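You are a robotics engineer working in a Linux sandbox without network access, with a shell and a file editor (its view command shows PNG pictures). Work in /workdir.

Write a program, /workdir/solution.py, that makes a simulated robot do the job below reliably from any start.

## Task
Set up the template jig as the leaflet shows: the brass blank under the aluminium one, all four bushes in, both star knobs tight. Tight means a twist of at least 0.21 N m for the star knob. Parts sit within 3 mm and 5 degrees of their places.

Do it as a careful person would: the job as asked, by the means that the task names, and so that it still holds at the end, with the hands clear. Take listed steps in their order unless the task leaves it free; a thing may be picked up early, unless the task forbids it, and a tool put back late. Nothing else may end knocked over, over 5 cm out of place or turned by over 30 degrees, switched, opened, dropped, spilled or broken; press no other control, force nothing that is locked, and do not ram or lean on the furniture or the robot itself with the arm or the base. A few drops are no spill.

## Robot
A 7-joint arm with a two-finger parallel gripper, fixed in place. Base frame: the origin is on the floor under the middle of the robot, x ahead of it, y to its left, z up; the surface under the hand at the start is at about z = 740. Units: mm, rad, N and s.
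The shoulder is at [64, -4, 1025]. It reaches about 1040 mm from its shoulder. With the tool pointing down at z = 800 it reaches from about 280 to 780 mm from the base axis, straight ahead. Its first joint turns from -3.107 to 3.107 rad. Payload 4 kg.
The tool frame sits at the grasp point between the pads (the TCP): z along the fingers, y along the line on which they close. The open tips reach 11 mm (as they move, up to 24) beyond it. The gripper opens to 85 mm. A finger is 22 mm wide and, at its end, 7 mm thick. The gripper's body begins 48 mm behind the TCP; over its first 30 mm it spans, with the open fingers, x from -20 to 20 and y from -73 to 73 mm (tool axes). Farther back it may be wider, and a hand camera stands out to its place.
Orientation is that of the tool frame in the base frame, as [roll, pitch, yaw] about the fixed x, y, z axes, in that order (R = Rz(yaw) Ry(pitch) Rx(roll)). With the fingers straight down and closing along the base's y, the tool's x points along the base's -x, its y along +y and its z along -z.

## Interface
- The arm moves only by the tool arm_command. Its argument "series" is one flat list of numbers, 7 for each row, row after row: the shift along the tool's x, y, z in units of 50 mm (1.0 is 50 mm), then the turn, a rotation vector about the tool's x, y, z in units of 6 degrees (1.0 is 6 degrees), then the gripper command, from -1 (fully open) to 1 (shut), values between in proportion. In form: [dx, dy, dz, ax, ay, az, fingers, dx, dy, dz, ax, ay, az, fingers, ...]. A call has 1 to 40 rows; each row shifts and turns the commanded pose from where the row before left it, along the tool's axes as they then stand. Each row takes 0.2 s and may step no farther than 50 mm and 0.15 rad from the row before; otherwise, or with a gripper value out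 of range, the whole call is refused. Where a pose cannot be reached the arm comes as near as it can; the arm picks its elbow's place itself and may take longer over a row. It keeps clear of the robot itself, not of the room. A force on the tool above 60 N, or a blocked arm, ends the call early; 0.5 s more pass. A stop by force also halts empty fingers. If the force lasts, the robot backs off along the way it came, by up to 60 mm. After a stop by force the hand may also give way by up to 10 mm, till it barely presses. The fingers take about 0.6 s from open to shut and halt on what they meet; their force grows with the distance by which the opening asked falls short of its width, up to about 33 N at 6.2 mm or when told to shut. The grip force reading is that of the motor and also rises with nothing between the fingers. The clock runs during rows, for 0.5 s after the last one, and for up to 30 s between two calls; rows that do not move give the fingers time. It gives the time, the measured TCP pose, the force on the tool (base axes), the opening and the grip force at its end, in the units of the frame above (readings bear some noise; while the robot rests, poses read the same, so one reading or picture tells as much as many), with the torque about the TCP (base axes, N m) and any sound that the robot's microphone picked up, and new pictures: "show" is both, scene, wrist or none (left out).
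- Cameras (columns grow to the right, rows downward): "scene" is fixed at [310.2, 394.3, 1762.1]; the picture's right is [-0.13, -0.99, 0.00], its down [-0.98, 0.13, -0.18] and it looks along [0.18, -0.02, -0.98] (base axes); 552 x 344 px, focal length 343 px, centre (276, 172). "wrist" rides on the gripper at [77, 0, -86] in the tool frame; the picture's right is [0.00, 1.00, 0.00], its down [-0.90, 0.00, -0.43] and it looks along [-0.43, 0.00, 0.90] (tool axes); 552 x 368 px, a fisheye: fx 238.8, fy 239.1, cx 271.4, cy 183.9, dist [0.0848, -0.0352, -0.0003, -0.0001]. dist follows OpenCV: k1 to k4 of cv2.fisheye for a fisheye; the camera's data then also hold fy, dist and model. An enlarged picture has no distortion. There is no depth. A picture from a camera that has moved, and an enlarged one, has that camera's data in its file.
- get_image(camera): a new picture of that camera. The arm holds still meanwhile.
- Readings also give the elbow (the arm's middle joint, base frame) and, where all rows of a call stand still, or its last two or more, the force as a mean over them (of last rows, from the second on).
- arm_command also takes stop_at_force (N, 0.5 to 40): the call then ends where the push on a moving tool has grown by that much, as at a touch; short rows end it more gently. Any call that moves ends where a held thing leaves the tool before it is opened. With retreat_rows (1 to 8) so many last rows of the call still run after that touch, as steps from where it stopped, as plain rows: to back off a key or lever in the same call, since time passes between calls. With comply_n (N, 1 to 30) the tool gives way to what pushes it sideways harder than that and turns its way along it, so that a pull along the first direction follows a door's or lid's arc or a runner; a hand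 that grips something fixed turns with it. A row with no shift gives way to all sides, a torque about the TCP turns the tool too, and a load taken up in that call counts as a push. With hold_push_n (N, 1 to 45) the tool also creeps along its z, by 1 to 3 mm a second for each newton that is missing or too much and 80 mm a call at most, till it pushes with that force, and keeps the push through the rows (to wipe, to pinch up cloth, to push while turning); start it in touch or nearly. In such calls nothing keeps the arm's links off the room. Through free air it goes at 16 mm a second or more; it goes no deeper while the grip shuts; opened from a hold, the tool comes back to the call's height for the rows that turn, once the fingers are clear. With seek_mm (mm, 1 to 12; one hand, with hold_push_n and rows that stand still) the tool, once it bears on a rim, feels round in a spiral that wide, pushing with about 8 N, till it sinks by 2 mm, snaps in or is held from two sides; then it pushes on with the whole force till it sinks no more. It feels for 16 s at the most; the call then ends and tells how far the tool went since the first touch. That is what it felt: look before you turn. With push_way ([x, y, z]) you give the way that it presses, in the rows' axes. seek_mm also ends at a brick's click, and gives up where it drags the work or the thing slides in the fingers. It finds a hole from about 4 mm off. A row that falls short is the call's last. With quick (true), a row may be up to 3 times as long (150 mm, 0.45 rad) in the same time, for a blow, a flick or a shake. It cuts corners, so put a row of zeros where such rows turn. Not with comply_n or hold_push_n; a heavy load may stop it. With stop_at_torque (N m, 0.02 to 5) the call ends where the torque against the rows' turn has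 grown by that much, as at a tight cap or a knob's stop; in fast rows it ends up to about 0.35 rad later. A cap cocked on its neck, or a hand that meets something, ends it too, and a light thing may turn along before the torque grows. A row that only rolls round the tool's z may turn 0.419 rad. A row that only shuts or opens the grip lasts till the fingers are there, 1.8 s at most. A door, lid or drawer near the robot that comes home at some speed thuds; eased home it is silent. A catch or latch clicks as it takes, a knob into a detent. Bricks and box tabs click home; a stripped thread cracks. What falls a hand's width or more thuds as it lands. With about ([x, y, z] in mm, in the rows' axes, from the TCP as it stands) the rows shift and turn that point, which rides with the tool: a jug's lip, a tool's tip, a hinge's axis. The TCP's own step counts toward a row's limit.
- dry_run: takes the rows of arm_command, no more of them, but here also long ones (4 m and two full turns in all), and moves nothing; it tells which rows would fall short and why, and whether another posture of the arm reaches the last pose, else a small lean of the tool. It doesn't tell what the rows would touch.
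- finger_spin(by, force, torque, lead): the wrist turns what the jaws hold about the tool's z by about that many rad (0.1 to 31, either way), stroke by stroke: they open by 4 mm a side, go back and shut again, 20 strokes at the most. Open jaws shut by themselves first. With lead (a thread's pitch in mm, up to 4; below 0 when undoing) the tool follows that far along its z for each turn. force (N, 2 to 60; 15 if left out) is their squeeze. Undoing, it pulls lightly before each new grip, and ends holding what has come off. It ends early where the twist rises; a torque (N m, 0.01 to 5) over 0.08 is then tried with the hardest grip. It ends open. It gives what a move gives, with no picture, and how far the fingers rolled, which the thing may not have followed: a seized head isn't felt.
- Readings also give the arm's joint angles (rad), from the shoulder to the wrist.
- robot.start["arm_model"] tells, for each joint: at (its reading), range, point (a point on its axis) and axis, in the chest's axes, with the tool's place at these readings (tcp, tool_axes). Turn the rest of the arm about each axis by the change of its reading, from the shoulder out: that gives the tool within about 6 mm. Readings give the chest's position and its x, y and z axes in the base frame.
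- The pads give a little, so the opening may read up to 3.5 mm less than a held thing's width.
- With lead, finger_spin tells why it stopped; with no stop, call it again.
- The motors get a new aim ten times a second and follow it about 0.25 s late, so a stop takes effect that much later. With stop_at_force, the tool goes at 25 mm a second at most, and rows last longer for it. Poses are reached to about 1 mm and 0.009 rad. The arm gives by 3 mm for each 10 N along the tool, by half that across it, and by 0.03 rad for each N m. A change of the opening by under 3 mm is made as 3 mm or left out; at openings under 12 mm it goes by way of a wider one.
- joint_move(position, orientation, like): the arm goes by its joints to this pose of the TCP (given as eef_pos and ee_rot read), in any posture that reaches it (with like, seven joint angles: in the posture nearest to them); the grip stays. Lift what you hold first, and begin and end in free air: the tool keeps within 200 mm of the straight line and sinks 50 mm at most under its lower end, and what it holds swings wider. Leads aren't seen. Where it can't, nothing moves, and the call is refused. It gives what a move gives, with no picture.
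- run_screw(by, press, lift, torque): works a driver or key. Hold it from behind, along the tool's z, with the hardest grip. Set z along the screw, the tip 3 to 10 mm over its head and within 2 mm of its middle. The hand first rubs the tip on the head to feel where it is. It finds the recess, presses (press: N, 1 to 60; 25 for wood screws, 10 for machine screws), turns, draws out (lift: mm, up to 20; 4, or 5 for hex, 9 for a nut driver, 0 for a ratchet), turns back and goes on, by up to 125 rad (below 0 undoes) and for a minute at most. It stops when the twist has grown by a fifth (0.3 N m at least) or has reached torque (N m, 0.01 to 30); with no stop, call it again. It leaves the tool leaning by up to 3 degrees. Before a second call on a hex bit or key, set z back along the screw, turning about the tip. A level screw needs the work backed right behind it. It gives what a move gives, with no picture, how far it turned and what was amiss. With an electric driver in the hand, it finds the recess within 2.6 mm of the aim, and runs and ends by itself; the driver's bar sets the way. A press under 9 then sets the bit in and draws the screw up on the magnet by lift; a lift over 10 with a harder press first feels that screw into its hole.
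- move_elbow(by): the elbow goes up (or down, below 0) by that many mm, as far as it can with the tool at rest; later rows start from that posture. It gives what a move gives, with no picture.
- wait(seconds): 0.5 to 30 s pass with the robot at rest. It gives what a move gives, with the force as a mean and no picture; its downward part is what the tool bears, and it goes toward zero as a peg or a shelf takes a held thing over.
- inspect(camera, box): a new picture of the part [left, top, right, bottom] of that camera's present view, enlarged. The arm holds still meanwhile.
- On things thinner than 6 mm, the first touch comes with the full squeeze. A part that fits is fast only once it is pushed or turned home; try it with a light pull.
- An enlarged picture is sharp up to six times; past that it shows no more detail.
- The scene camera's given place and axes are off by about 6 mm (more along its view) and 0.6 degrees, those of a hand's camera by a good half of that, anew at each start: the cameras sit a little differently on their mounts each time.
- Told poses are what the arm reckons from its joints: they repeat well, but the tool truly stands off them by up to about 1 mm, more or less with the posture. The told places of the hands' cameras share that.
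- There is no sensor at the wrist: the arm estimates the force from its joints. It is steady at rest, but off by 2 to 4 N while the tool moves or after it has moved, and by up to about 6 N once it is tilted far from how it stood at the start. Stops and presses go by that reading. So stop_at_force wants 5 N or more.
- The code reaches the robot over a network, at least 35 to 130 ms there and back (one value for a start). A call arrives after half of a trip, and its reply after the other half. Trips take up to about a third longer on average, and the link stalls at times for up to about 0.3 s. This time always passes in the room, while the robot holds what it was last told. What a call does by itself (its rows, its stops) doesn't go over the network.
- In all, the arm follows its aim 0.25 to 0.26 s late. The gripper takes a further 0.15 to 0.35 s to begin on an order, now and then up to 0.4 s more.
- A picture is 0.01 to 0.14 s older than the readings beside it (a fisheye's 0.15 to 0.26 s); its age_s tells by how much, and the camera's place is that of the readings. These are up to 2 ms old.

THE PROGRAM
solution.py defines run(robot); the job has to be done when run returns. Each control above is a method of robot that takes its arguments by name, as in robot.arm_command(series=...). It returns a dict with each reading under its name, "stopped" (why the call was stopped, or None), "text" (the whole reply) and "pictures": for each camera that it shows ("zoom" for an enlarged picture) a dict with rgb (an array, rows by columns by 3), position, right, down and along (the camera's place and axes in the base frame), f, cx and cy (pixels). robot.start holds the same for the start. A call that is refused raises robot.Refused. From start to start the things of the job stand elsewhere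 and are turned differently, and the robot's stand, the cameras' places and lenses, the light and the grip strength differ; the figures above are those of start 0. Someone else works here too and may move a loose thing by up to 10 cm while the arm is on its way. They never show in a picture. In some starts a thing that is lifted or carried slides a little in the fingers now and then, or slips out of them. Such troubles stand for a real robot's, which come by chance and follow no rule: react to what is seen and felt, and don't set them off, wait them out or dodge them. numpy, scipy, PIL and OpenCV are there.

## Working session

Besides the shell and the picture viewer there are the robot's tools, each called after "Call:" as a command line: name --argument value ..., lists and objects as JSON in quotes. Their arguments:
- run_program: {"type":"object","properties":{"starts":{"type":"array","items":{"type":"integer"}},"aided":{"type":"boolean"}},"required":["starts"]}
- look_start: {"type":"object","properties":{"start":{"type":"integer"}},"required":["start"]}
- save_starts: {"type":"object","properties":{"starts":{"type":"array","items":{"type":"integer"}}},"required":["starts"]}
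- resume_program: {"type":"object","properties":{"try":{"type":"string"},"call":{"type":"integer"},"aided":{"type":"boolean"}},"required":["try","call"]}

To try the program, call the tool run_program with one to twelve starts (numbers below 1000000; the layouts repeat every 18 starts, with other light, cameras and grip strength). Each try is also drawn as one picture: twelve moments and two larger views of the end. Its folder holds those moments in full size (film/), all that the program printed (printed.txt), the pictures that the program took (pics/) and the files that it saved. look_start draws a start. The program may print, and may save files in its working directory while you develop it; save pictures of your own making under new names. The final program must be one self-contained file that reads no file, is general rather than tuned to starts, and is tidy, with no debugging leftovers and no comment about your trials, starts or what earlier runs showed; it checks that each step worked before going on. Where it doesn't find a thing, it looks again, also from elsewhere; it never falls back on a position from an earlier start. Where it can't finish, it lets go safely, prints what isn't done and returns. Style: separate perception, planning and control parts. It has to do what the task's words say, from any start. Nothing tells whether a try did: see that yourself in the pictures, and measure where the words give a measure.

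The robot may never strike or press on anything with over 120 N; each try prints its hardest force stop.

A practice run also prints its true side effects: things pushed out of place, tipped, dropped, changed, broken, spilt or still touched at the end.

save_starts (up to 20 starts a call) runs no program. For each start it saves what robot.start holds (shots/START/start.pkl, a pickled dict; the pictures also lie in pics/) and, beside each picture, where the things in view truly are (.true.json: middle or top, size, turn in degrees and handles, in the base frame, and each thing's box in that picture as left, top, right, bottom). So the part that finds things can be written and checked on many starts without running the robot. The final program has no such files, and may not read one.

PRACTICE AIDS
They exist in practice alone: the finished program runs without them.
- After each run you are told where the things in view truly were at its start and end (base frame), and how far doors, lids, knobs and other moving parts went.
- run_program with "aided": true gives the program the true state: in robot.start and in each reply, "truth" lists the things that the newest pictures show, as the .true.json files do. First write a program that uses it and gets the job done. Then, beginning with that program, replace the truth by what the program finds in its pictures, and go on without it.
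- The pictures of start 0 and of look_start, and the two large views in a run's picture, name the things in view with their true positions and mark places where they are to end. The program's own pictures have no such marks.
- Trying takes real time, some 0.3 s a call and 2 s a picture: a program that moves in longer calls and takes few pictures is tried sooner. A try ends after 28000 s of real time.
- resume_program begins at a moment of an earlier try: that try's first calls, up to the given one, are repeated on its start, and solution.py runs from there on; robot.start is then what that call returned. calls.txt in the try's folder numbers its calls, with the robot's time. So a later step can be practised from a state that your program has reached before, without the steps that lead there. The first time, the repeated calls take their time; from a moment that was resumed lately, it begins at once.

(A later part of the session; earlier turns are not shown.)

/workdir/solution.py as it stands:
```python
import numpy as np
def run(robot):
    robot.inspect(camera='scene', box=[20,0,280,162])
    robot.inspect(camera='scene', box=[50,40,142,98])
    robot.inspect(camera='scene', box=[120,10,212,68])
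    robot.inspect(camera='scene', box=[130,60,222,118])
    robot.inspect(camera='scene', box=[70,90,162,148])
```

```bash
cd /workdir; cat > dev/lib.py <<'E'
import numpy as np
from scipy.spatial.transform import Rotation as Rot
def Rm(rpy): return Rot.from_euler('xyz', rpy).as_matrix()
def down(yaw): return Rm([np.pi,0,yaw+np.pi])
class Arm:
    def __init__(s, robot):
        s.r=robot; s.last=robot.start; s.g=-1.0
    @property
    def p(s): return np.array(s.last['eef_pos'],float)
    @property
    def R(s): return Rm(s.last['ee_rot'])
    def rows(s,p0,R0,p1,R1,g,step=45,astep=0.14):
        rv=Rot.from_matrix(R0.T@R1).as_rotvec()
        n=max(1,int(np.ceil(max(np.linalg.norm(p1-p0)/step,np.linalg.norm(rv)/astep))))
        out=[];R=R0.copy();dR=Rot.from_rotvec(rv/n).as_matrix()
        for i in range(n):
            out.append(list(R.T@(p1-p0)/n/50)+list(rv/n/np.radians(6))+[g]); R=R@dR
        return out
    def go(s,p,R=None,g=None,step=45,**kw):
        if g is not None: s.g=g
        rows=s.rows(s.p,s.R,np.array(p,float),s.R if R is None else R,s.g,step)
        for i in range(0,len(rows),40):
            s.last=s.r.arm_command(series=[float(v) for r in rows[i:i+40] for v in r],**kw)
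        return s.last
E
cat dev/lib.py > solution.py; cat >> solution.py <<'E'
def run(robot):
    a=Arm(robot)
    R=Rot.from_euler('y',-0.55).as_matrix()@down(0)
    r=a.go([640,290,1020],R,show='both')
    print(r['text'])
    for b in [[130,0,420,193],[140,20,280,113],[270,20,410,113],[140,90,280,183],[270,90,410,183],[140,160,280,253],[270,160,410,253]]:
        r=robot.inspect(camera='wrist', box=b)
    print(r['text'], r.keys())
E
```

```text
(no output)
```

Call:
run_program --starts '[0]'

```text
start 0: the program ran to its end; ended at 3 s after 8 calls; force stops 0; side effects: none; picture: runs/004_start0/film.png
truly, at the start (base frame, mm): locating pin middle [541.0, 522.0, 766.0], turned -90.0 degrees; locating pin middle [541.0, 478.0, 766.0], turned -90.0 degrees; brown backing board middle [658.0, 190.0, 755.0], turned -90.0 degrees; brass blank middle [486.0, 5.0, 753.0], turned -90.0 degrees; long aluminium blank middle [658.0, 5.0, 753.0], turned -90.0 degrees; red drill template middle [572.0, 5.0, 756.0], turned -90.0 degrees; large drill bush middle [587.0, 370.0, 749.0], turned 58.0 degrees; small drill bush middle [576.0, 164.0, 749.0], turned -75.0 degrees; small drill bush middle [381.0, 234.0, 749.0], turned -55.0 degrees; large drill bush middle [463.0, 453.0, 749.0], turned -131.0 degrees; blue heel spacer middle [513.0, 561.0, 750.0], turned -80.0 degrees; strap clamp middle [305.0, 448.0, 745.0], turned 88.0 degrees; blue heel spacer middle [418.0, 529.0, 750.0], turned 122.0 degrees; strap clamp middle [641.0, 273.0, 745.0], turned 98.0 degrees; star knob middle [646.0, 403.0, 754.0], turned -127.0 degrees; star knob middle [334.0, 301.0, 754.0], turned -38.0 degrees
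truly, at the end (base frame, mm): locating pin middle [541.0, 522.0, 766.0], turned -90.0 degrees; locating pin middle [541.0, 478.0, 766.0], turned -90.0 degrees; brown backing board middle [658.0, 190.0, 755.0], turned -90.0 degrees; brass blank middle [486.0, 5.0, 753.0], turned -90.0 degrees; long aluminium blank middle [658.0, 5.0, 753.0], turned -90.0 degrees; red drill template middle [572.0, 5.0, 756.0], turned -90.0 degrees; large drill bush middle [587.0, 370.0, 749.0], turned 58.0 degrees; small drill bush middle [576.0, 164.0, 749.0], turned -75.0 degrees; large drill bush middle [463.0, 453.0, 749.0], turned -131.0 degrees; blue heel spacer middle [513.0, 561.0, 750.0], turned -80.0 degrees; strap clamp middle [305.0, 448.0, 745.0], turned 88.0 degrees; blue heel spacer middle [418.0, 529.0, 750.0], turned 122.0 degrees; strap clamp middle [641.0, 273.0, 745.0], turned 98.0 degrees; star knob middle [646.0, 403.0, 754.0], turned -127.0 degrees; star knob middle [334.0, 301.0, 754.0], turned -38.0 degrees; template jig leaflet middle [860.0, 296.0, 873.0], turned -90.0 degrees
t: 2.0
eef_pos: [640.5, 289.0, 1020.5]
ee_rot: [-3.14, 0.546, 3.14]
force: [-2.3, -0.6, 0.4]
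ft_torque: [0.03, -0.21, -0.01]
opening: 85.1
grasp_force: 0.1
joint angles: [0.654, 0.529, 0.086, 1.375, 0.354, 0.806, 2.36]
elbow: [231.9, 125.0, 1388.0]
joints allow a turn about the tool's z of: [6.283, -0.873]
chest position: [-0.1, 0.1, 1024.8]
chest axes: [[1.0, 0.0, 0.0001], [0.0, 1.0, 0.0], [-0.0001, 0.0, 1.0]]
3.51 times; it has an f, cx and cy of its own dict_keys(['stopped', 'text', '3.51 times; it has an f, cx and cy of its own', 'pictures'])
```

```bash
cd /workdir; ls runs/004_start0/pics; python3 -c "
import cv2,numpy as np,glob
fs=sorted(glob.glob('runs/004_start0/pics/00[1-8]_*.png'))
ims=[cv2.resize(cv2.imread(f),(552,368)) for f in fs]
print(fs)
cv2.imwrite('dev/a.png',np.vstack([np.hstack(ims[i*3:i*3+3]) for i in range(3)]))"
```

```text
000_scene.json
000_scene.png
000_wrist.json
000_wrist.png
001_scene.json
001_scene.png
001_wrist.json
001_wrist.png
002_zoom.json
002_zoom.png
003_zoom.json
003_zoom.png
004_zoom.json
004_zoom.png
005_zoom.json
005_zoom.png
006_zoom.json
006_zoom.png
007_zoom.json
007_zoom.png
008_zoom.json
008_zoom.png
['runs/004_start0/pics/001_scene.png', 'runs/004_start0/pics/001_wrist.png', 'runs/004_start0/pics/002_zoom.png', 'runs/004_start0/pics/003_zoom.png', 'runs/004_start0/pics/004_zoom.png', 'runs/004_start0/pics/005_zoom.png', 'runs/004_start0/pics/006_zoom.png', 'runs/004_start0/pics/007_zoom.png', 'runs/004_start0/pics/008_zoom.png']
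```

View /workdir/dev/a.png

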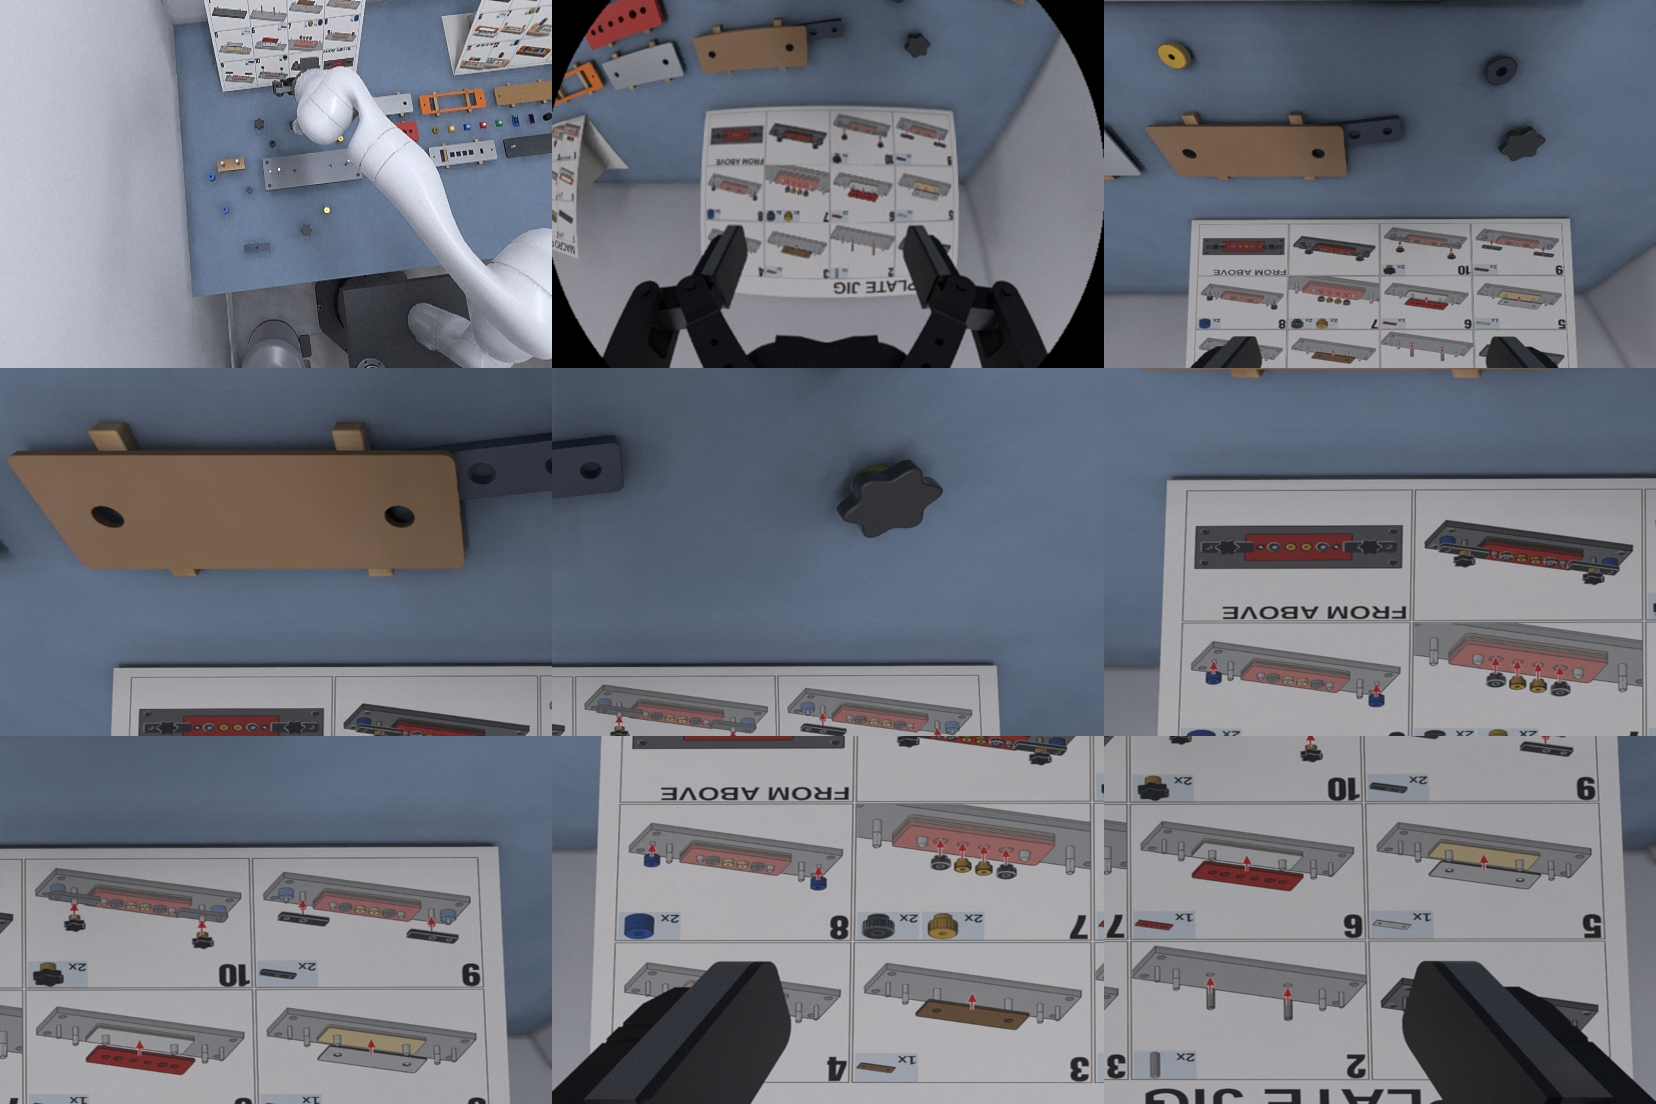

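```bash
cd /workdir; cat dev/lib.py > solution.py; cat >> solution.py <<'E'
import cv2
def proj(pic,P):
    d=np.array(P,float)-pic['position']
    x,y,z=d@pic['right'],d@pic['down'],d@pic['along']
    r=np.hypot(x,y); th=np.arctan2(r,z); k=pic['dist']
    td=th*(1+k[0]*th**2+k[1]*th**4+k[2]*th**6+k[3]*th**8)
    return pic['cx']+pic['f']*td*x/r, pic['cy']+pic['fy']*td*y/r
def run(robot):
    a=Arm(robot)
    R=Rot.from_euler('y',-0.65).as_matrix()@down(0)
    r=a.go([720,296,950],R,show='both')
    print(r['text'])
    k=0
    for y0 in [60,125,190]:
      for x0 in [95,185,270,355]:
        r=robot.inspect(camera='wrist', box=[x0,y0,x0+102,y0+68])
    r=a.go([640,296,1000],R)
    for P,w in [([500,250,755],300),([500,340,755],120),([500,160,755],120),([541,500,760],100),([572,5,760],160)]:
        R=down(0)
        c=np.array(P)+[-0.43/0.9*170,0,170]
        r=a.go(c-R@np.array([77,0,-86]),R,show='wrist')
        u,v=proj(r['pictures']['wrist'],P)
        h=w*239/190/2
        robot.inspect(camera='wrist', box=[int(u-h),int(v-h/1.5),int(u+h),int(v+h/1.5)])
E
```

```text
(no output)
```

Call:
run_program --starts '[0]'

```text
start 0: the program ran to its end; ended at 16 s after 24 calls; force stops 0; side effects: none; picture: runs/005_start0/film.png
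truly, at the start (base frame, mm): locating pin middle [541.0, 522.0, 766.0], turned -90.0 degrees; locating pin middle [541.0, 478.0, 766.0], turned -90.0 degrees; brown backing board middle [658.0, 190.0, 755.0], turned -90.0 degrees; brass blank middle [486.0, 5.0, 753.0], turned -90.0 degrees; long aluminium blank middle [658.0, 5.0, 753.0], turned -90.0 degrees; red drill template middle [572.0, 5.0, 756.0], turned -90.0 degrees; large drill bush middle [587.0, 370.0, 749.0], turned 58.0 degrees; small drill bush middle [576.0, 164.0, 749.0], turned -75.0 degrees; small drill bush middle [381.0, 234.0, 749.0], turned -55.0 degrees; large drill bush middle [463.0, 453.0, 749.0], turned -131.0 degrees; blue heel spacer middle [513.0, 561.0, 750.0], turned -80.0 degrees; strap clamp middle [305.0, 448.0, 745.0], turned 88.0 degrees; blue heel spacer middle [418.0, 529.0, 750.0], turned 122.0 degrees; strap clamp middle [641.0, 273.0, 745.0], turned 98.0 degrees; star knob middle [646.0, 403.0, 754.0], turned -127.0 degrees; star knob middle [334.0, 301.0, 754.0], turned -38.0 degrees
truly, at the end (base frame, mm): brown backing board middle [658.0, 190.0, 755.0], turned -90.0 degrees; brass blank middle [486.0, 5.0, 753.0], turned -90.0 degrees; long aluminium blank middle [658.0, 5.0, 753.0], turned -90.0 degrees; red drill template middle [572.0, 5.0, 756.0], turned -90.0 degrees; large drill bush middle [587.0, 370.0, 749.0], turned 58.0 degrees; small drill bush middle [576.0, 164.0, 749.0], turned -75.0 degrees; small drill bush middle [381.0, 234.0, 749.0], turned -55.0 degrees; large drill bush middle [463.0, 453.0, 749.0], turned -131.0 degrees; blue heel spacer middle [513.0, 561.0, 750.0], turned -80.0 degrees; strap clamp middle [305.0, 448.0, 745.0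], turned 88.0 degrees; blue heel spacer middle [418.0, 529.0, 750.0], turned 122.0 degrees; strap clamp middle [641.0, 273.0, 745.0], turned 98.0 degrees; star knob middle [646.0, 403.0, 754.0], turned -127.0 degrees; star knob middle [334.0, 301.0, 754.0], turned -38.0 degrees; brass thumb nut middle [569.0, -130.0, 746.0], turned 0.0 degrees; yellow keycap middle [569.0, -180.0, 745.0], turned -90.0 degrees
t: 2.5
eef_pos: [720.1, 295.2, 949.9]
ee_rot: [-3.136, 0.649, -3.135]
force: [-2.6, 0.1, 3.1]
ft_torque: [-0.01, 0.06, -0.08]
opening: 85.1
grasp_force: 0.1
joint angles: [0.642, 0.723, 0.157, 1.328, 0.417, 0.572, 2.3]
elbow: [286.9, 163.0, 1340.0]
joints allow a turn about the tool's z of: [6.283, -1.047]
chest position: [0.0, 0.1, 1024.8]
chest axes: [[1.0, 0.0, 0.0], [0.0, 1.0, 0.0], [0.0, 0.0, 1.0]]
```

```bash
cd /workdir; cat > dev/mo.py <<'E'
import cv2,numpy as np,sys
def mo(fs,out,n=3,rot=False,size=(552,368)):
    ims=[cv2.resize(cv2.imread(f),size) for f in fs]
    if rot: ims=[i[::-1,::-1].copy() for i in ims]
    for i,f in zip(ims,fs): cv2.putText(i,f.split('/')[-1][:-4],(4,14),0,0.45,(0,255,255),1)
    while len(ims)%n: ims.append(np.zeros_like(ims[0]))
    cv2.imwrite(out,np.vstack([np.hstack(ims[i*n:i*n+n]) for i in range(len(ims)//n)]))
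if __name__=='__main__':
    mo(sys.argv[3:],sys.argv[1],int(sys.argv[2]))
E
python3 -c "
import sys,glob; sys.path.insert(0,'dev')
from mo import mo
fs=sorted(glob.glob('runs/005_start0/pics/*_zoom.png'))
mo(fs[:12][::-1],'dev/a.png',4,True,(480,320))
mo(fs[12:]+sorted(glob.glob('runs/005_start0/pics/*_wrist.png'))[2:3],'dev/b.png',3)
"
```

```text
(no output)
```

View /workdir/dev/a.png

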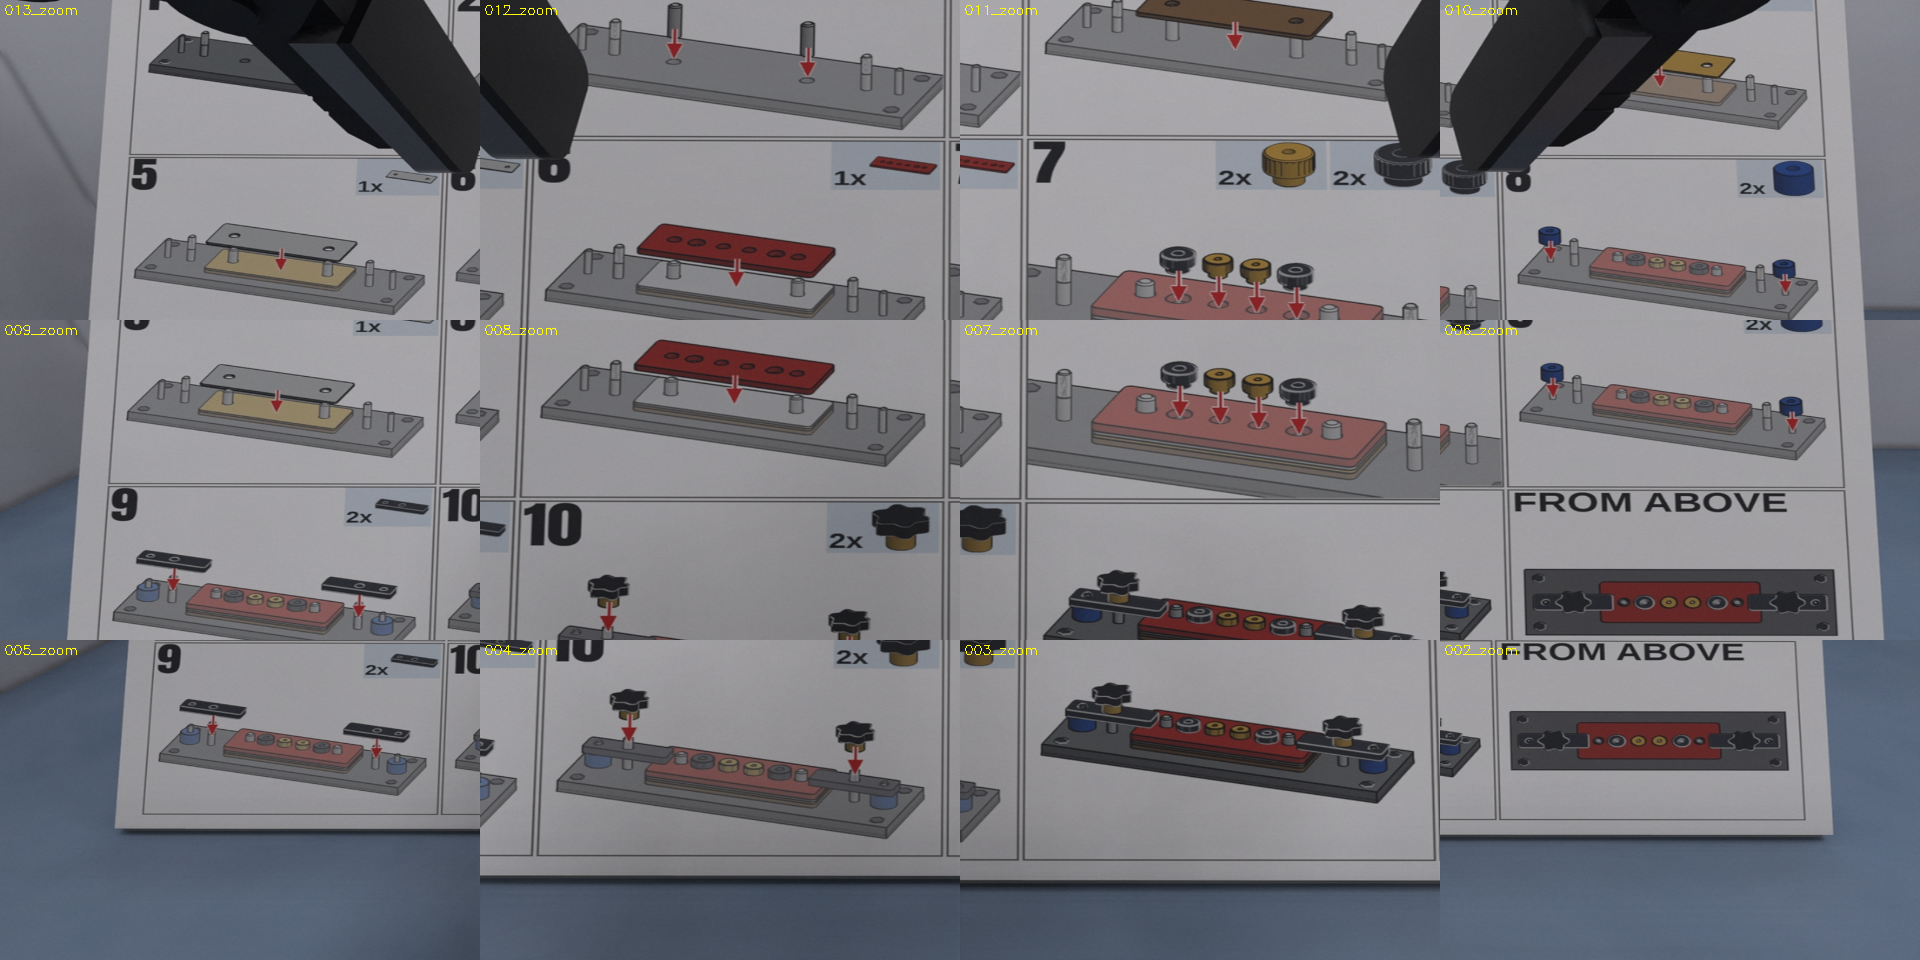

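View /workdir/dev/b.png

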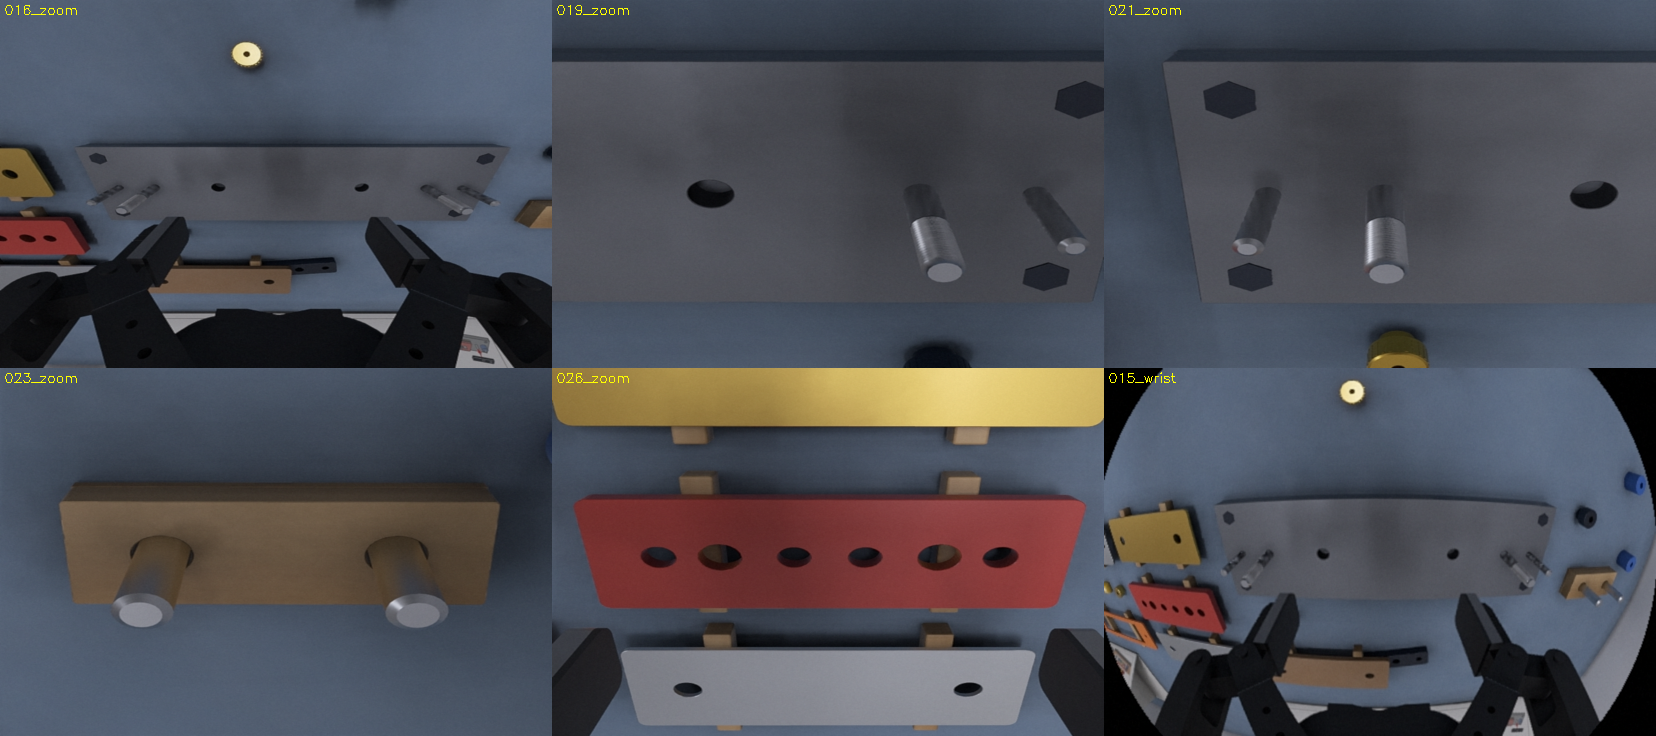

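```bash
cd /workdir; python3 -c "
import pickle,numpy as np,sys
sys.path.insert(0,'dev')
from lib import *
np.set_printoptions(precision=4,suppress=True,linewidth=200)
for s in range(18):
    d=pickle.load(open(f'shots/{s}/start.pkl','rb'))
    R=Rm(d['ee_rot']);w=d['pictures']['wrist']
    print(s,R.T@(w['position']-d['eef_pos']),R.T@w['along'],R.T@w['right'],w['f'],w['fy'],w['cx'],w['cy'],w['dist'])
"; cat runs/005_start0/pics/019_zoom.json; cat runs/005_start0/calls.txt | tail -12
```

```text
0 [ 76.4005  -1.1171 -87.4007] [-0.4302 -0.0011  0.9028] [-0.0003  1.      0.0011] 238.8 239.1 271.4 183.9 [ 0.0848 -0.0352 -0.0003 -0.0001]
1 [ 76.2982  -1.1698 -87.2007] [-0.4299 -0.0003  0.9029] [0.0005 1.     0.0005] 238.8 239.1 271.4 183.9 [ 0.0848 -0.0352 -0.0003 -0.0001]
2 [ 77.9998  -0.3981 -87.4998] [-0.4309  0.0002  0.9025] [0.0005 1.     0.    ] 238.8 239.1 271.4 183.9 [ 0.0848 -0.0352 -0.0003 -0.0001]
3 [ 76.7007  -1.1189 -87.5005] [-0.4291 -0.      0.9032] [0.0004 1.     0.0003] 238.8 239.1 271.4 183.9 [ 0.0848 -0.0352 -0.0003 -0.0001]
4 [ 76.0874   0.2932 -87.5241] [-0.4312  0.0009  0.9022] [ 0.0006  1.     -0.0007] 238.8 239.1 271.4 183.9 [ 0.0848 -0.0352 -0.0003 -0.0001]
5 [ 75.8001   0.1032 -87.5001] [-0.43    0.0019  0.9028] [ 0.0003  1.     -0.002 ] 238.8 239.1 271.4 183.9 [ 0.0848 -0.0352 -0.0003 -0.0001]
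6 [ 77.9997   0.4982 -87.6997] [-0.4303 -0.0008  0.9027] [-0.0016  1.      0.0001] 238.8 239.1 271.4 183.9 [ 0.0848 -0.0352 -0.0003 -0.0001]
7 [ 76.0997   0.4968 -87.1997] [-0.4289 -0.0016  0.9033] [-0.0009  1.      0.0013] 238.8 239.1 271.4 183.9 [ 0.0848 -0.0352 -0.0003 -0.0001]
8 [ 77.6975  -1.4839 -87.8025] [-0.4298 -0.0002  0.9029] [-0.0003  1.     -0.    ] 238.8 239.1 271.4 183.9 [ 0.0848 -0.0352 -0.0003 -0.0001]
9 [ 76.802   -1.3177 -87.898 ] [-0.429   0.0009  0.9033] [ 0.0007  1.     -0.0006] 238.8 239.1 271.4 183.9 [ 0.0848 -0.0352 -0.0003 -0.0001]
10 [ 75.5251  -0.4032 -87.6515] [-0.4298 -0.0007  0.903 ] [-0.0001  1.      0.0007] 238.8 239.1 271.4 183.9 [ 0.0848 -0.0352 -0.0003 -0.0001]
11 [ 76.0017   0.9271 -87.5006] [-0.4287 -0.0002  0.9035] [-0.0012  1.     -0.0005] 238.8 239.1 271.4 183.9 [ 0.0848 -0.0352 -0.0003 -0.0001]
12 [ 77.8268   0.2586 -87.1555] [-0.4296 -0.0002  0.9031] [-0.0003  1.     -0.    ] 238.8 239.1 271.4 183.9 [ 0.0848 -0.0352 -0.0003 -0.0001]
13 [ 76.5995  -1.1791 -87.9007] [-0.4307 -0.0005  0.9025] [0.0004 1.     0.0007] 238.8 239.1 271.4 183.9 [ 0.0848 -0.0352 -0.0003 -0.0001]
14 [ 77.7239   0.7848 -87.457 ] [-0.4298 -0.0008  0.903 ] [-0.0013  1.      0.0003] 238.8 239.1 271.4 183.9 [ 0.0848 -0.0352 -0.0003 -0.0001]
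15 [ 76.0132   0.2143 -87.176 ] [-0.4278  0.0001  0.9039] [ 0.0002  1.     -0.0001] 238.8 239.1 271.4 183.9 [ 0.0848 -0.0352 -0.0003 -0.0001]
16 [ 77.2518  -0.272  -87.1099] [-0.4297 -0.0006  0.903 ] [-0.0003  1.      0.0005] 238.8 239.1 271.4 183.9 [ 0.0848 -0.0352 -0.0003 -0.0001]
17 [ 77.8     -0.0979 -87.4   ] [-0.4295  0.0013  0.9031] [ 0.0002  1.     -0.0014] 238.8 239.1 271.4 183.9 [ 0.0848 -0.0352 -0.0003 -0.0001]
{"position": [419.0, 339.4, 926.2], "right": [0.0003, 1.0, -0.0013], "down": [0.903, 0.0004, 0.4296], "along": [0.4296, -0.0013, -0.903], "f": 841.0, "cx": 271.7, "cy": 279.1, "age_s": 0.226}13 4.2 s inspect
14 5.5 s arm_command
15 7.3 s arm_command
16 7.4 s inspect
17 8.5 s arm_command
18 8.6 s inspect
19 10.4 s arm_command
20 10.6 s inspect
21 12.9 s arm_command
22 13.0 s inspect
23 16.1 s arm_command
24 16.2 s inspect
```

```bash
cd /workdir; cat >> dev/lib.py <<'E'
import pickle
def proj(pic,P):
    d=np.array(P,float)-pic['position']
    x,y,z=d@pic['right'],d@pic['down'],d@pic['along']
    if 'dist' not in pic: return pic['cx']+pic['f']*x/z, pic['cy']+pic['f']*y/z
    r=np.hypot(x,y); th=np.arctan2(r,z); k=pic['dist']
    td=th*(1+k[0]*th**2+k[1]*th**4+k[2]*th**6+k[3]*th**8)
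    return pic['cx']+pic['f']*td*x/r, pic['cy']+pic['fy']*td*y/r
CAM=np.array([77,0,-86.]); ALONG=np.array([-0.43,0,0.903])
LOG=[]
def save():
    pickle.dump(LOG,open('log.pkl','wb'))
def zoom(robot,a,P,w,tag=''):
    pic=dict(robot.start['pictures']['wrist'])
    R=a.R; pic['position']=a.p+R@CAM; pic['along']=R@ALONG; pic['right']=R@np.array([0,1,0.]); pic['down']=np.cross(pic['along'],pic['right'])
    u,v=proj(pic,P); h=max(46,w*239/np.linalg.norm(P-pic['position'])/2)
    u=np.clip(u,h,552-h); v=np.clip(v,h/1.5,368-h/1.5)
    r=robot.inspect(camera='wrist', box=[int(u-h),int(v-h/1.5),int(u+h),int(v+h/1.5)])
    LOG.append(dict(tag=tag,state={k:v for k,v in a.last.items() if k not in('pictures','text')},pic=r['pictures']['zoom'],truth=r.get('truth')))
    return r
def brief(r,tag=''):
    print(tag,r['t'],r['eef_pos'],r['ee_rot'],'F',r['force'],'T',r['ft_torque'],'op',r['opening'],r['grasp_force'],r['stopped'],{k:v for k,v in r.items() if k not in ('t','eef_pos','ee_rot','force','ft_torque','opening','grasp_force','stopped','text','pictures','truth','joint angles','elbow','chest position','chest axes') and not k.startswith('joints allow')})
E
cat dev/lib.py > solution.py; cat >> solution.py <<'E'
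def run(robot):
    a=Arm(robot)
    P=np.array([500,250,752.])
    a.go([450,250,950],down(0))
    for yaw,tilt,d in [(0,0,200),(0.8,0,200),(1.57,0,200),(2.3,0,200),(3.14,0,200),(3.14,0,140),(3.14,0.43,200),(3.14,0.43,140),(3.9,0,200),(4.71,0,200),(4.71,0.43,200),(4.71,0,160),(5.4,0,200),(5.4,0.43,260)]:
        R=down(yaw)@Rot.from_euler('y',tilt).as_matrix()
        p=P-R@(CAM+d*ALONG)
        p[2]=max(p[2],830)
        r=a.go(p,R); brief(r); print('   cmd',p.round(1),r['joint angles'],[k for k in r if k.startswith('joints allow')],r.get("joints allow a turn about the tool's z of"))
        z=zoom(robot,a,P,300 if d>150 else 200,'base')['pictures']['zoom']
        print('   ',(a.R.T@(z['position']-a.p)).round(2),(a.R.T@z['along']).round(4))
    save()
E
```

```text
(no output)
```

Call:
run_program --starts '[0]'

```text
start 0: the program ran to its end; ended at 25 s after 29 calls; force stops 0; side effects: none; picture: runs/006_start0/film.png
truly, at the start (base frame, mm): locating pin middle [541.0, 522.0, 766.0], turned -90.0 degrees; locating pin middle [541.0, 478.0, 766.0], turned -90.0 degrees; brown backing board middle [658.0, 190.0, 755.0], turned -90.0 degrees; brass blank middle [486.0, 5.0, 753.0], turned -90.0 degrees; long aluminium blank middle [658.0, 5.0, 753.0], turned -90.0 degrees; red drill template middle [572.0, 5.0, 756.0], turned -90.0 degrees; large drill bush middle [587.0, 370.0, 749.0], turned 58.0 degrees; small drill bush middle [576.0, 164.0, 749.0], turned -75.0 degrees; small drill bush middle [381.0, 234.0, 749.0], turned -55.0 degrees; large drill bush middle [463.0, 453.0, 749.0], turned -131.0 degrees; blue heel spacer middle [513.0, 561.0, 750.0], turned -80.0 degrees; strap clamp middle [305.0, 448.0, 745.0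], turned 88.0 degrees; blue heel spacer middle [418.0, 529.0, 750.0], turned 122.0 degrees; strap clamp middle [641.0, 273.0, 745.0], turned 98.0 degrees; star knob middle [646.0, 403.0, 754.0], turned -127.0 degrees; star knob middle [334.0, 301.0, 754.0], turned -38.0 degrees
truly, at the end (base frame, mm): locating pin middle [541.0, 522.0, 766.0], turned -90.0 degrees; locating pin middle [541.0, 478.0, 766.0], turned -90.0 degrees; brown backing board middle [658.0, 190.0, 755.0], turned -90.0 degrees; brass blank middle [486.0, 5.0, 753.0], turned -90.0 degrees; long aluminium blank middle [658.0, 5.0, 753.0], turned -90.0 degrees; red drill template middle [572.0, 5.0, 756.0], turned -90.0 degrees; large drill bush middle [587.0, 370.0, 749.0], turned 58.0 degrees; small drill bush middle [576.0, 164.0, 749.0], turned -75.0 degrees; small drill bush middle [381.0, 234.0, 749.0], turned -55.0 degrees; large drill bush middle [463.0, 453.0, 749.0], turned -131.0 degrees; blue heel spacer middle [513.0, 561.0, 750.0], turned -80.0 degrees; strap clamp middle [305.0, 448.0, 745.0], turned 88.0 degrees; blue heel spacer middle [418.0, 529.0, 750.0], turned 122.0 degrees; strap clamp middle [641.0, 273.0, 745.0], turned 98.0 degrees; star knob middle [646.0, 403.0, 754.0], turned -127.0 degrees; star knob middle [334.0, 301.0, 754.0], turned -38.0 degrees
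 77.97  -0.89 -87.57] [-4.292e-01  2.000e-04  9.032e-01]
 11.8 [497.3, 240.4, 845.5] [-3.14, -0.004, -1.717] F [-0.8, 0.3, 1.9] T [-0.06, -0.1, 0.18] op 85.1 0.0 None {'out of reach, approached as far as the arm can': 'row 1 (row 1: joint 6, 7 at its end (1 is at the shoulder); short by 3.0 mm and 0.14 rad)'}
   cmd [467.9 250.1 830. ] [-0.049, 1.628, -2.044, 1.583, 1.632, 2.047, 3.061] ["joints allow a turn about the tool's z of"] [6.109, 0.0]
    [ 77.81  -0.63 -87.39] [-4.302e-01  1.000e-04  9.028e-01]
 12.8 [497.3, 240.4, 845.4] [-3.14, -0.004, -1.717] F [-0.6, 0.5, 1.8] T [-0.07, -0.09, 0.19] op 85.1 0.0 None {'out of reach, approached as far as the arm can': 'row 1 (row 1: joint 6, 7 at its end (1 is at the shoulder); short by 1.0 mm and 0.14 rad)'}
   cmd [506.5 256.2 846.6] [-0.049, 1.628, -2.044, 1.583, 1.632, 2.047, 3.061] ["joints allow a turn about the tool's z of"] [6.109, 0.0]
    [ 77.81  -0.63 -87.39] [-4.301e-01  3.000e-04  9.028e-01]
 17.9 [500.1, 259.4, 847.5] [-3.14, -0.002, 1.564] F [-2.1, -0.2, 0.2] T [-0.05, -0.16, -0.03] op 85.1 0.0 None {}
   cmd [500.  259.  846.6] [-0.103, 1.274, -1.55, 1.532, 1.272, 1.56, 0.138] ["joints allow a turn about the tool's z of"] [4.887, -2.967]
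    [ 75.48   0.15 -87.45] [-4.312e-01 -1.000e-04  9.022e-01]
 19.5 [499.4, 218.9, 842.3] [3.133, -0.433, 1.578] F [-0.1, 1.4, 0.6] T [-0.12, 0.15, 0.25] op 85.1 0.0 None {}
   cmd [499.9 218.7 841.7] [-0.503, 1.456, -1.721, 1.796, 1.316, 1.272, 0.274] ["joints allow a turn about the tool's z of"] [5.236, -2.793]
    [ 76.06   1.09 -87.56] [-0.4322 -0.0013  0.9018]
 21.0 [501.0, 242.0, 830.6] [-3.134, 0.007, 1.564] F [-0.5, 0.7, 1.3] T [-0.14, -0.08, -0.04] op 85.1 0.0 None {}
   cmd [500.  241.8 830. ] [-0.14, 1.297, -1.534, 1.569, 1.29, 1.543, 0.143] ["joints allow a turn about the tool's z of"] [4.887, -2.967]
    [ 75.19  -0.58 -87.13] [-0.4302  0.0018  0.9026]
 22.8 [493.4, 256.6, 845.8] [3.14, -0.003, 2.264] F [0.1, -1.6, -1.3] T [0.26, 0.05, 0.0] op 85.1 0.0 None {}
   cmd [494.3 257.  846.6] [-0.11, 1.321, -1.614, 1.564, 1.319, 1.613, 0.799] ["joints allow a turn about the tool's z of"] [5.585, -2.269]
    [ 75.93  -0.18 -87.37] [-0.43   -0.0019  0.9028]
 24.5 [519.4, 225.4, 902.0] [3.138, -0.429, 2.26] F [1.5, 0.6, 0.4] T [-0.18, 0.33, 0.29] op 85.1 0.0 None {}
   cmd [519.3 226.5 901.7] [-0.304, 1.422, -1.815, 1.326, 1.082, 1.669, 1.133] ["joints allow a turn about the tool's z of"] [5.411, -1.92]
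    [ 76.83  -0.22 -87.47] [-0.4305 -0.0011  0.9026]
```

```bash
cd /workdir; head -18 runs/006_start0/printed.txt | cut -c1-330; ls runs/006_start0 . ; python3 dev/mo.py dev/a.png 4 runs/006_start0/pics/*_zoom.png; python3 -c "
import cv2; i=cv2.imread('dev/a.png'); cv2.imwrite('dev/a.png',cv2.resize(i,None,fx=.7,fy=.7,interpolation=cv2.INTER_AREA))"
```

```text
 2.6 [491.8, 250.5, 846.7] [-3.14, 0.004, 3.141] F [-1.2, -1.2, 1.7] T [0.26, -0.1, 0.03] op 85.1 0.1 None {}
   cmd [491.  250.  846.6] [0.518, 0.66, -0.01, 1.607, 0.014, 0.874, 2.606] ["joints allow a turn about the tool's z of"] [6.283, -1.222]
    [ 76.75  -1.28 -87.11] [-0.429  -0.0017  0.9033]
 4.6 [493.3, 243.8, 847.5] [-3.14, 0.002, -2.336] F [-1.2, 1.4, 0.3] T [-0.18, -0.2, 0.0] op 85.1 0.0 None {}
   cmd [493.7 243.5 846.6] [0.175, 0.731, -0.555, 1.602, 0.454, 0.937, 3.061] ["joints allow a turn about the tool's z of"] [6.283, -0.524]
    [ 77.78  -1.11 -86.95] [-0.4284 -0.0011  0.9036]
 7.0 [498.9, 240.8, 845.7] [3.137, -0.002, -1.722] F [-0.4, -1.7, 0.8] T [0.05, -0.03, 0.18] op 85.1 0.1 None {'out of reach, approached as far as the arm can': 'row 6 (row 6: joint 6, 7 at its end (1 is at the shoulder); short by 1.0 mm and 0.122 rad)'}
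   cmd [500.  241.  846.6] [-0.061, 1.607, -2.012, 1.573, 1.606, 2.012, 3.063] ["joints allow a turn about the tool's z of"] [6.109, 0.0]
    [ 77.85  -0.31 -87.55] [-0.4295 -0.0011  0.903 ]
 8.0 [498.7, 241.0, 846.0] [3.138, -0.003, -1.722] F [0.4, -1.7, 0.8] T [0.04, 0.09, 0.17] op 85.1 0.0 None {'out of reach, approached as far as the arm can': 'row 1 (row 1: joint 6, 7 at its end (1 is at the shoulder); short by 1.0 mm and 0.122 rad)'}
   cmd [506.  243.3 846.6] [-0.059, 1.606, -2.011, 1.573, 1.604, 2.012, 3.063] ["joints allow a turn about the tool's z of"] [6.109, 0.0]
    [ 77.84  -0.38 -87.37] [-4.291e-01 -6.000e-04  9.033e-01]
 8.9 [498.6, 241.1, 845.9] [3.138, -0.003, -1.722] F [0.3, -1.7, 0.8] T [0.06, 0.09, 0.16] op 85.1 0.1 None {'out of reach, approached as far as the arm can': 'row 1 (row 1: joint 6, 7 at its end (1 is at the shoulder); short by 1.0 mm and 0.14 rad)'}
   cmd [509.  250.  846.6] [-0.059, 1.606, -2.011, 1.573, 1.604, 2.012, 3.063] ["joints allow a turn about the tool's z of"] [6.109, 0.0]
    [ 77.93  -0.49 -87.37] [-4.290e-01 -4.000e-04  9.033e-01]
 9.9 [498.6, 241.1, 845.9] [3.138, -0.003, -1.722] F [0.3, -1.6, 0.6] T [0.03, 0.08, 0.17] op 85.1 0.1 None {'out of reach, approached as far as the arm can': 'row 1 (row 1: joint 6, 7 at its end (1 is at the shoulder); short by 2.0 mm and 0.14 rad)'}
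   cmd [483.2 250.  830. ] [-0.059, 1.606, -2.011, 1.573, 1.604, 2.012, 3.063] ["joints allow a turn about the tool's z of"] [6.109, 0.0]
    [ 77.93  -0.49 -87.37] [-4.290e-01 -4.000e-04  9.033e-01]
.:
dev
pics
runs
shots
solution.py
start0

runs/006_start0:
calls.txt
film
film.png
log.pkl
pics
printed.txt
solution.py
```

View /workdir/dev/a.png

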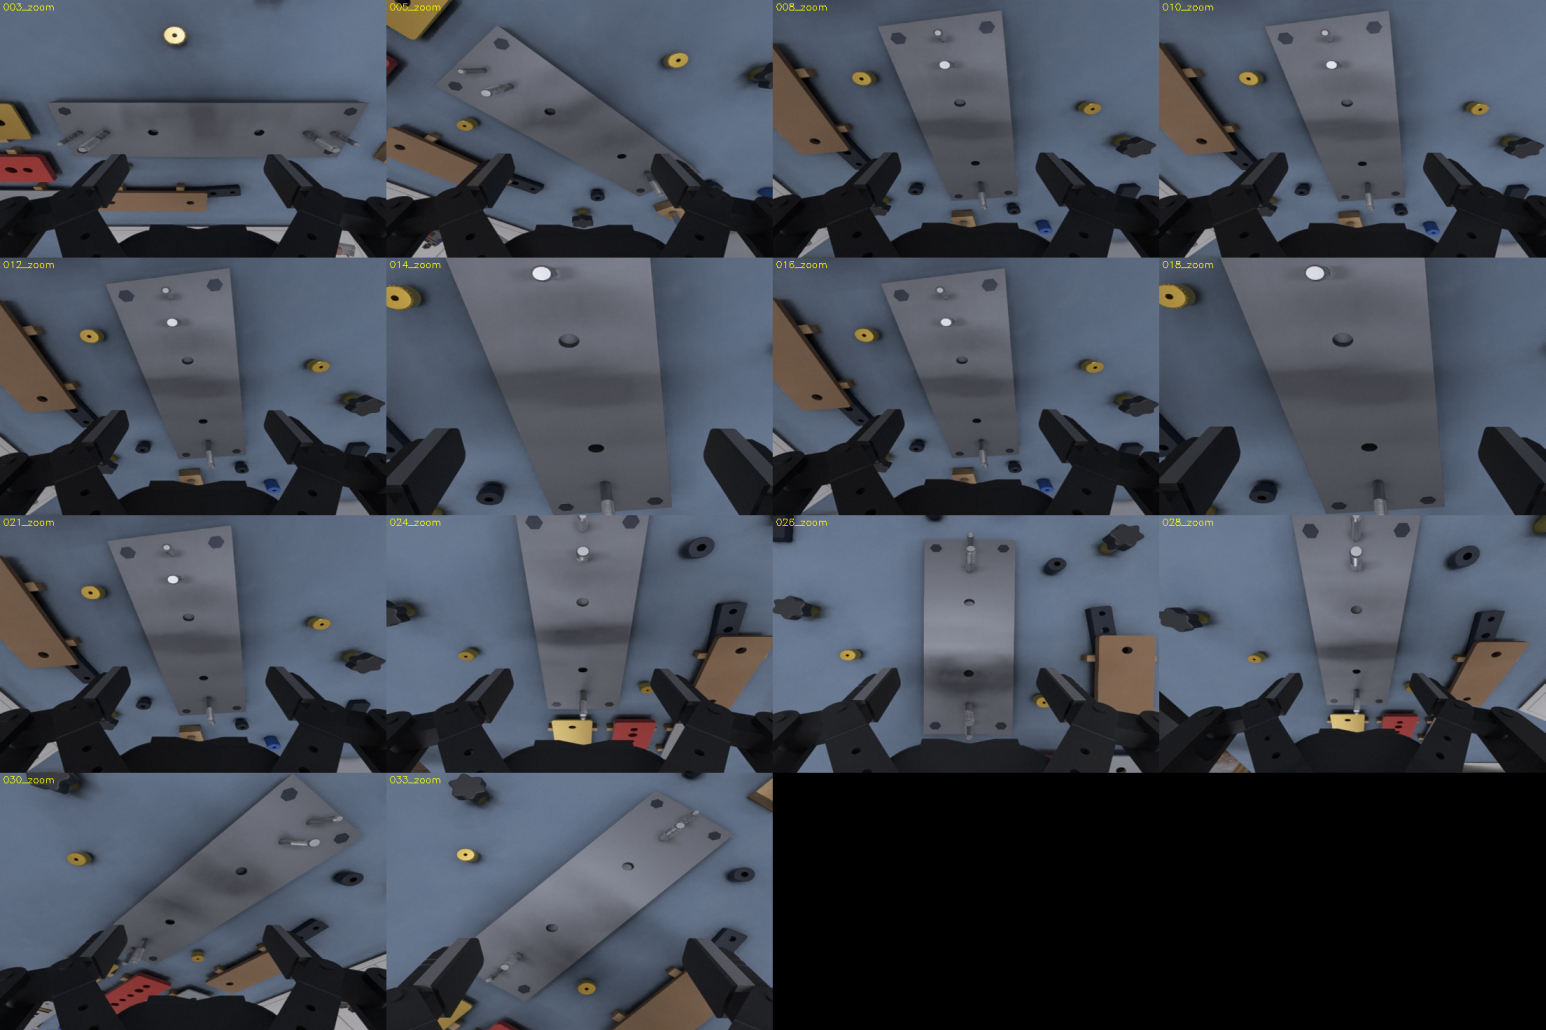

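```bash
cd /workdir; cat dev/lib.py > solution.py; cat >> solution.py <<'E'
def run(robot):
    a=Arm(robot)
    np.set_printoptions(precision=3,suppress=True,linewidth=200)
    def cam():
        z=robot.get_image(camera='wrist')['pictures']['wrist']
        return z['position']-a.p-a.R@np.array([76.8,-.3,-86])
    R=down(-1.57)
    r=a.last=robot.joint_move(position=[500,250,860],orientation=list(Rot.from_matrix(R).as_euler('xyz')),like=[-0.5,0.6,0,1.6,0,0.9,0.3]); print(r['text'])
    print(cam())
    for i in range(3):
        r=a.last=robot.arm_command(series=[0,0,0,0,0,0,-1]); print('zero',r['t'],r['eef_pos'],r['ee_rot'],r['force'])
    for d in [(0.3,0,0)]*4+[(-0.3,0,0)]*4+[(0,0.3,0)]*3+[(0,-0.3,0)]*3+[(0,0,.3)]*2+[(0,0,-.3)]*2+[(0,0,30),(0,0,-30),(30,0,0),(-30,0,0),(0,30,0),(0,-30,0)]:
        r=a.last=robot.arm_command(series=list(np.array(d)/50)+[0,0,0,-1]); print(d,r['t'],r['eef_pos'],r['ee_rot'],r['force'])
    r=a.last=robot.wait(seconds=1); print('wait',r['t'],r['eef_pos'],r['ee_rot'],r['force'])
    for P,y in [([500,250,860],-1.57),([350,100,860],-1.57),([650,100,860],-2.5),([400,500,860],-2),([500,250,860],-3.14),([500,250,860],-4.71)]:
        r=a.go(P,down(y)); print(P,r['t'],r['eef_pos'],r['ee_rot'],r['force'],r['joint angles'],cam())
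    for g in [-0.5,0,0.5,0.6,0.7,0.8,1]:
        r=a.last=robot.arm_command(series=[0,0,0,0,0,0,g]); print(g,r['t'],r['opening'],r['grasp_force'])
    print(robot.dry_run(series=[-5,-8,0,0,0,0,1])['text'])
E
```

```text
(no output)
```

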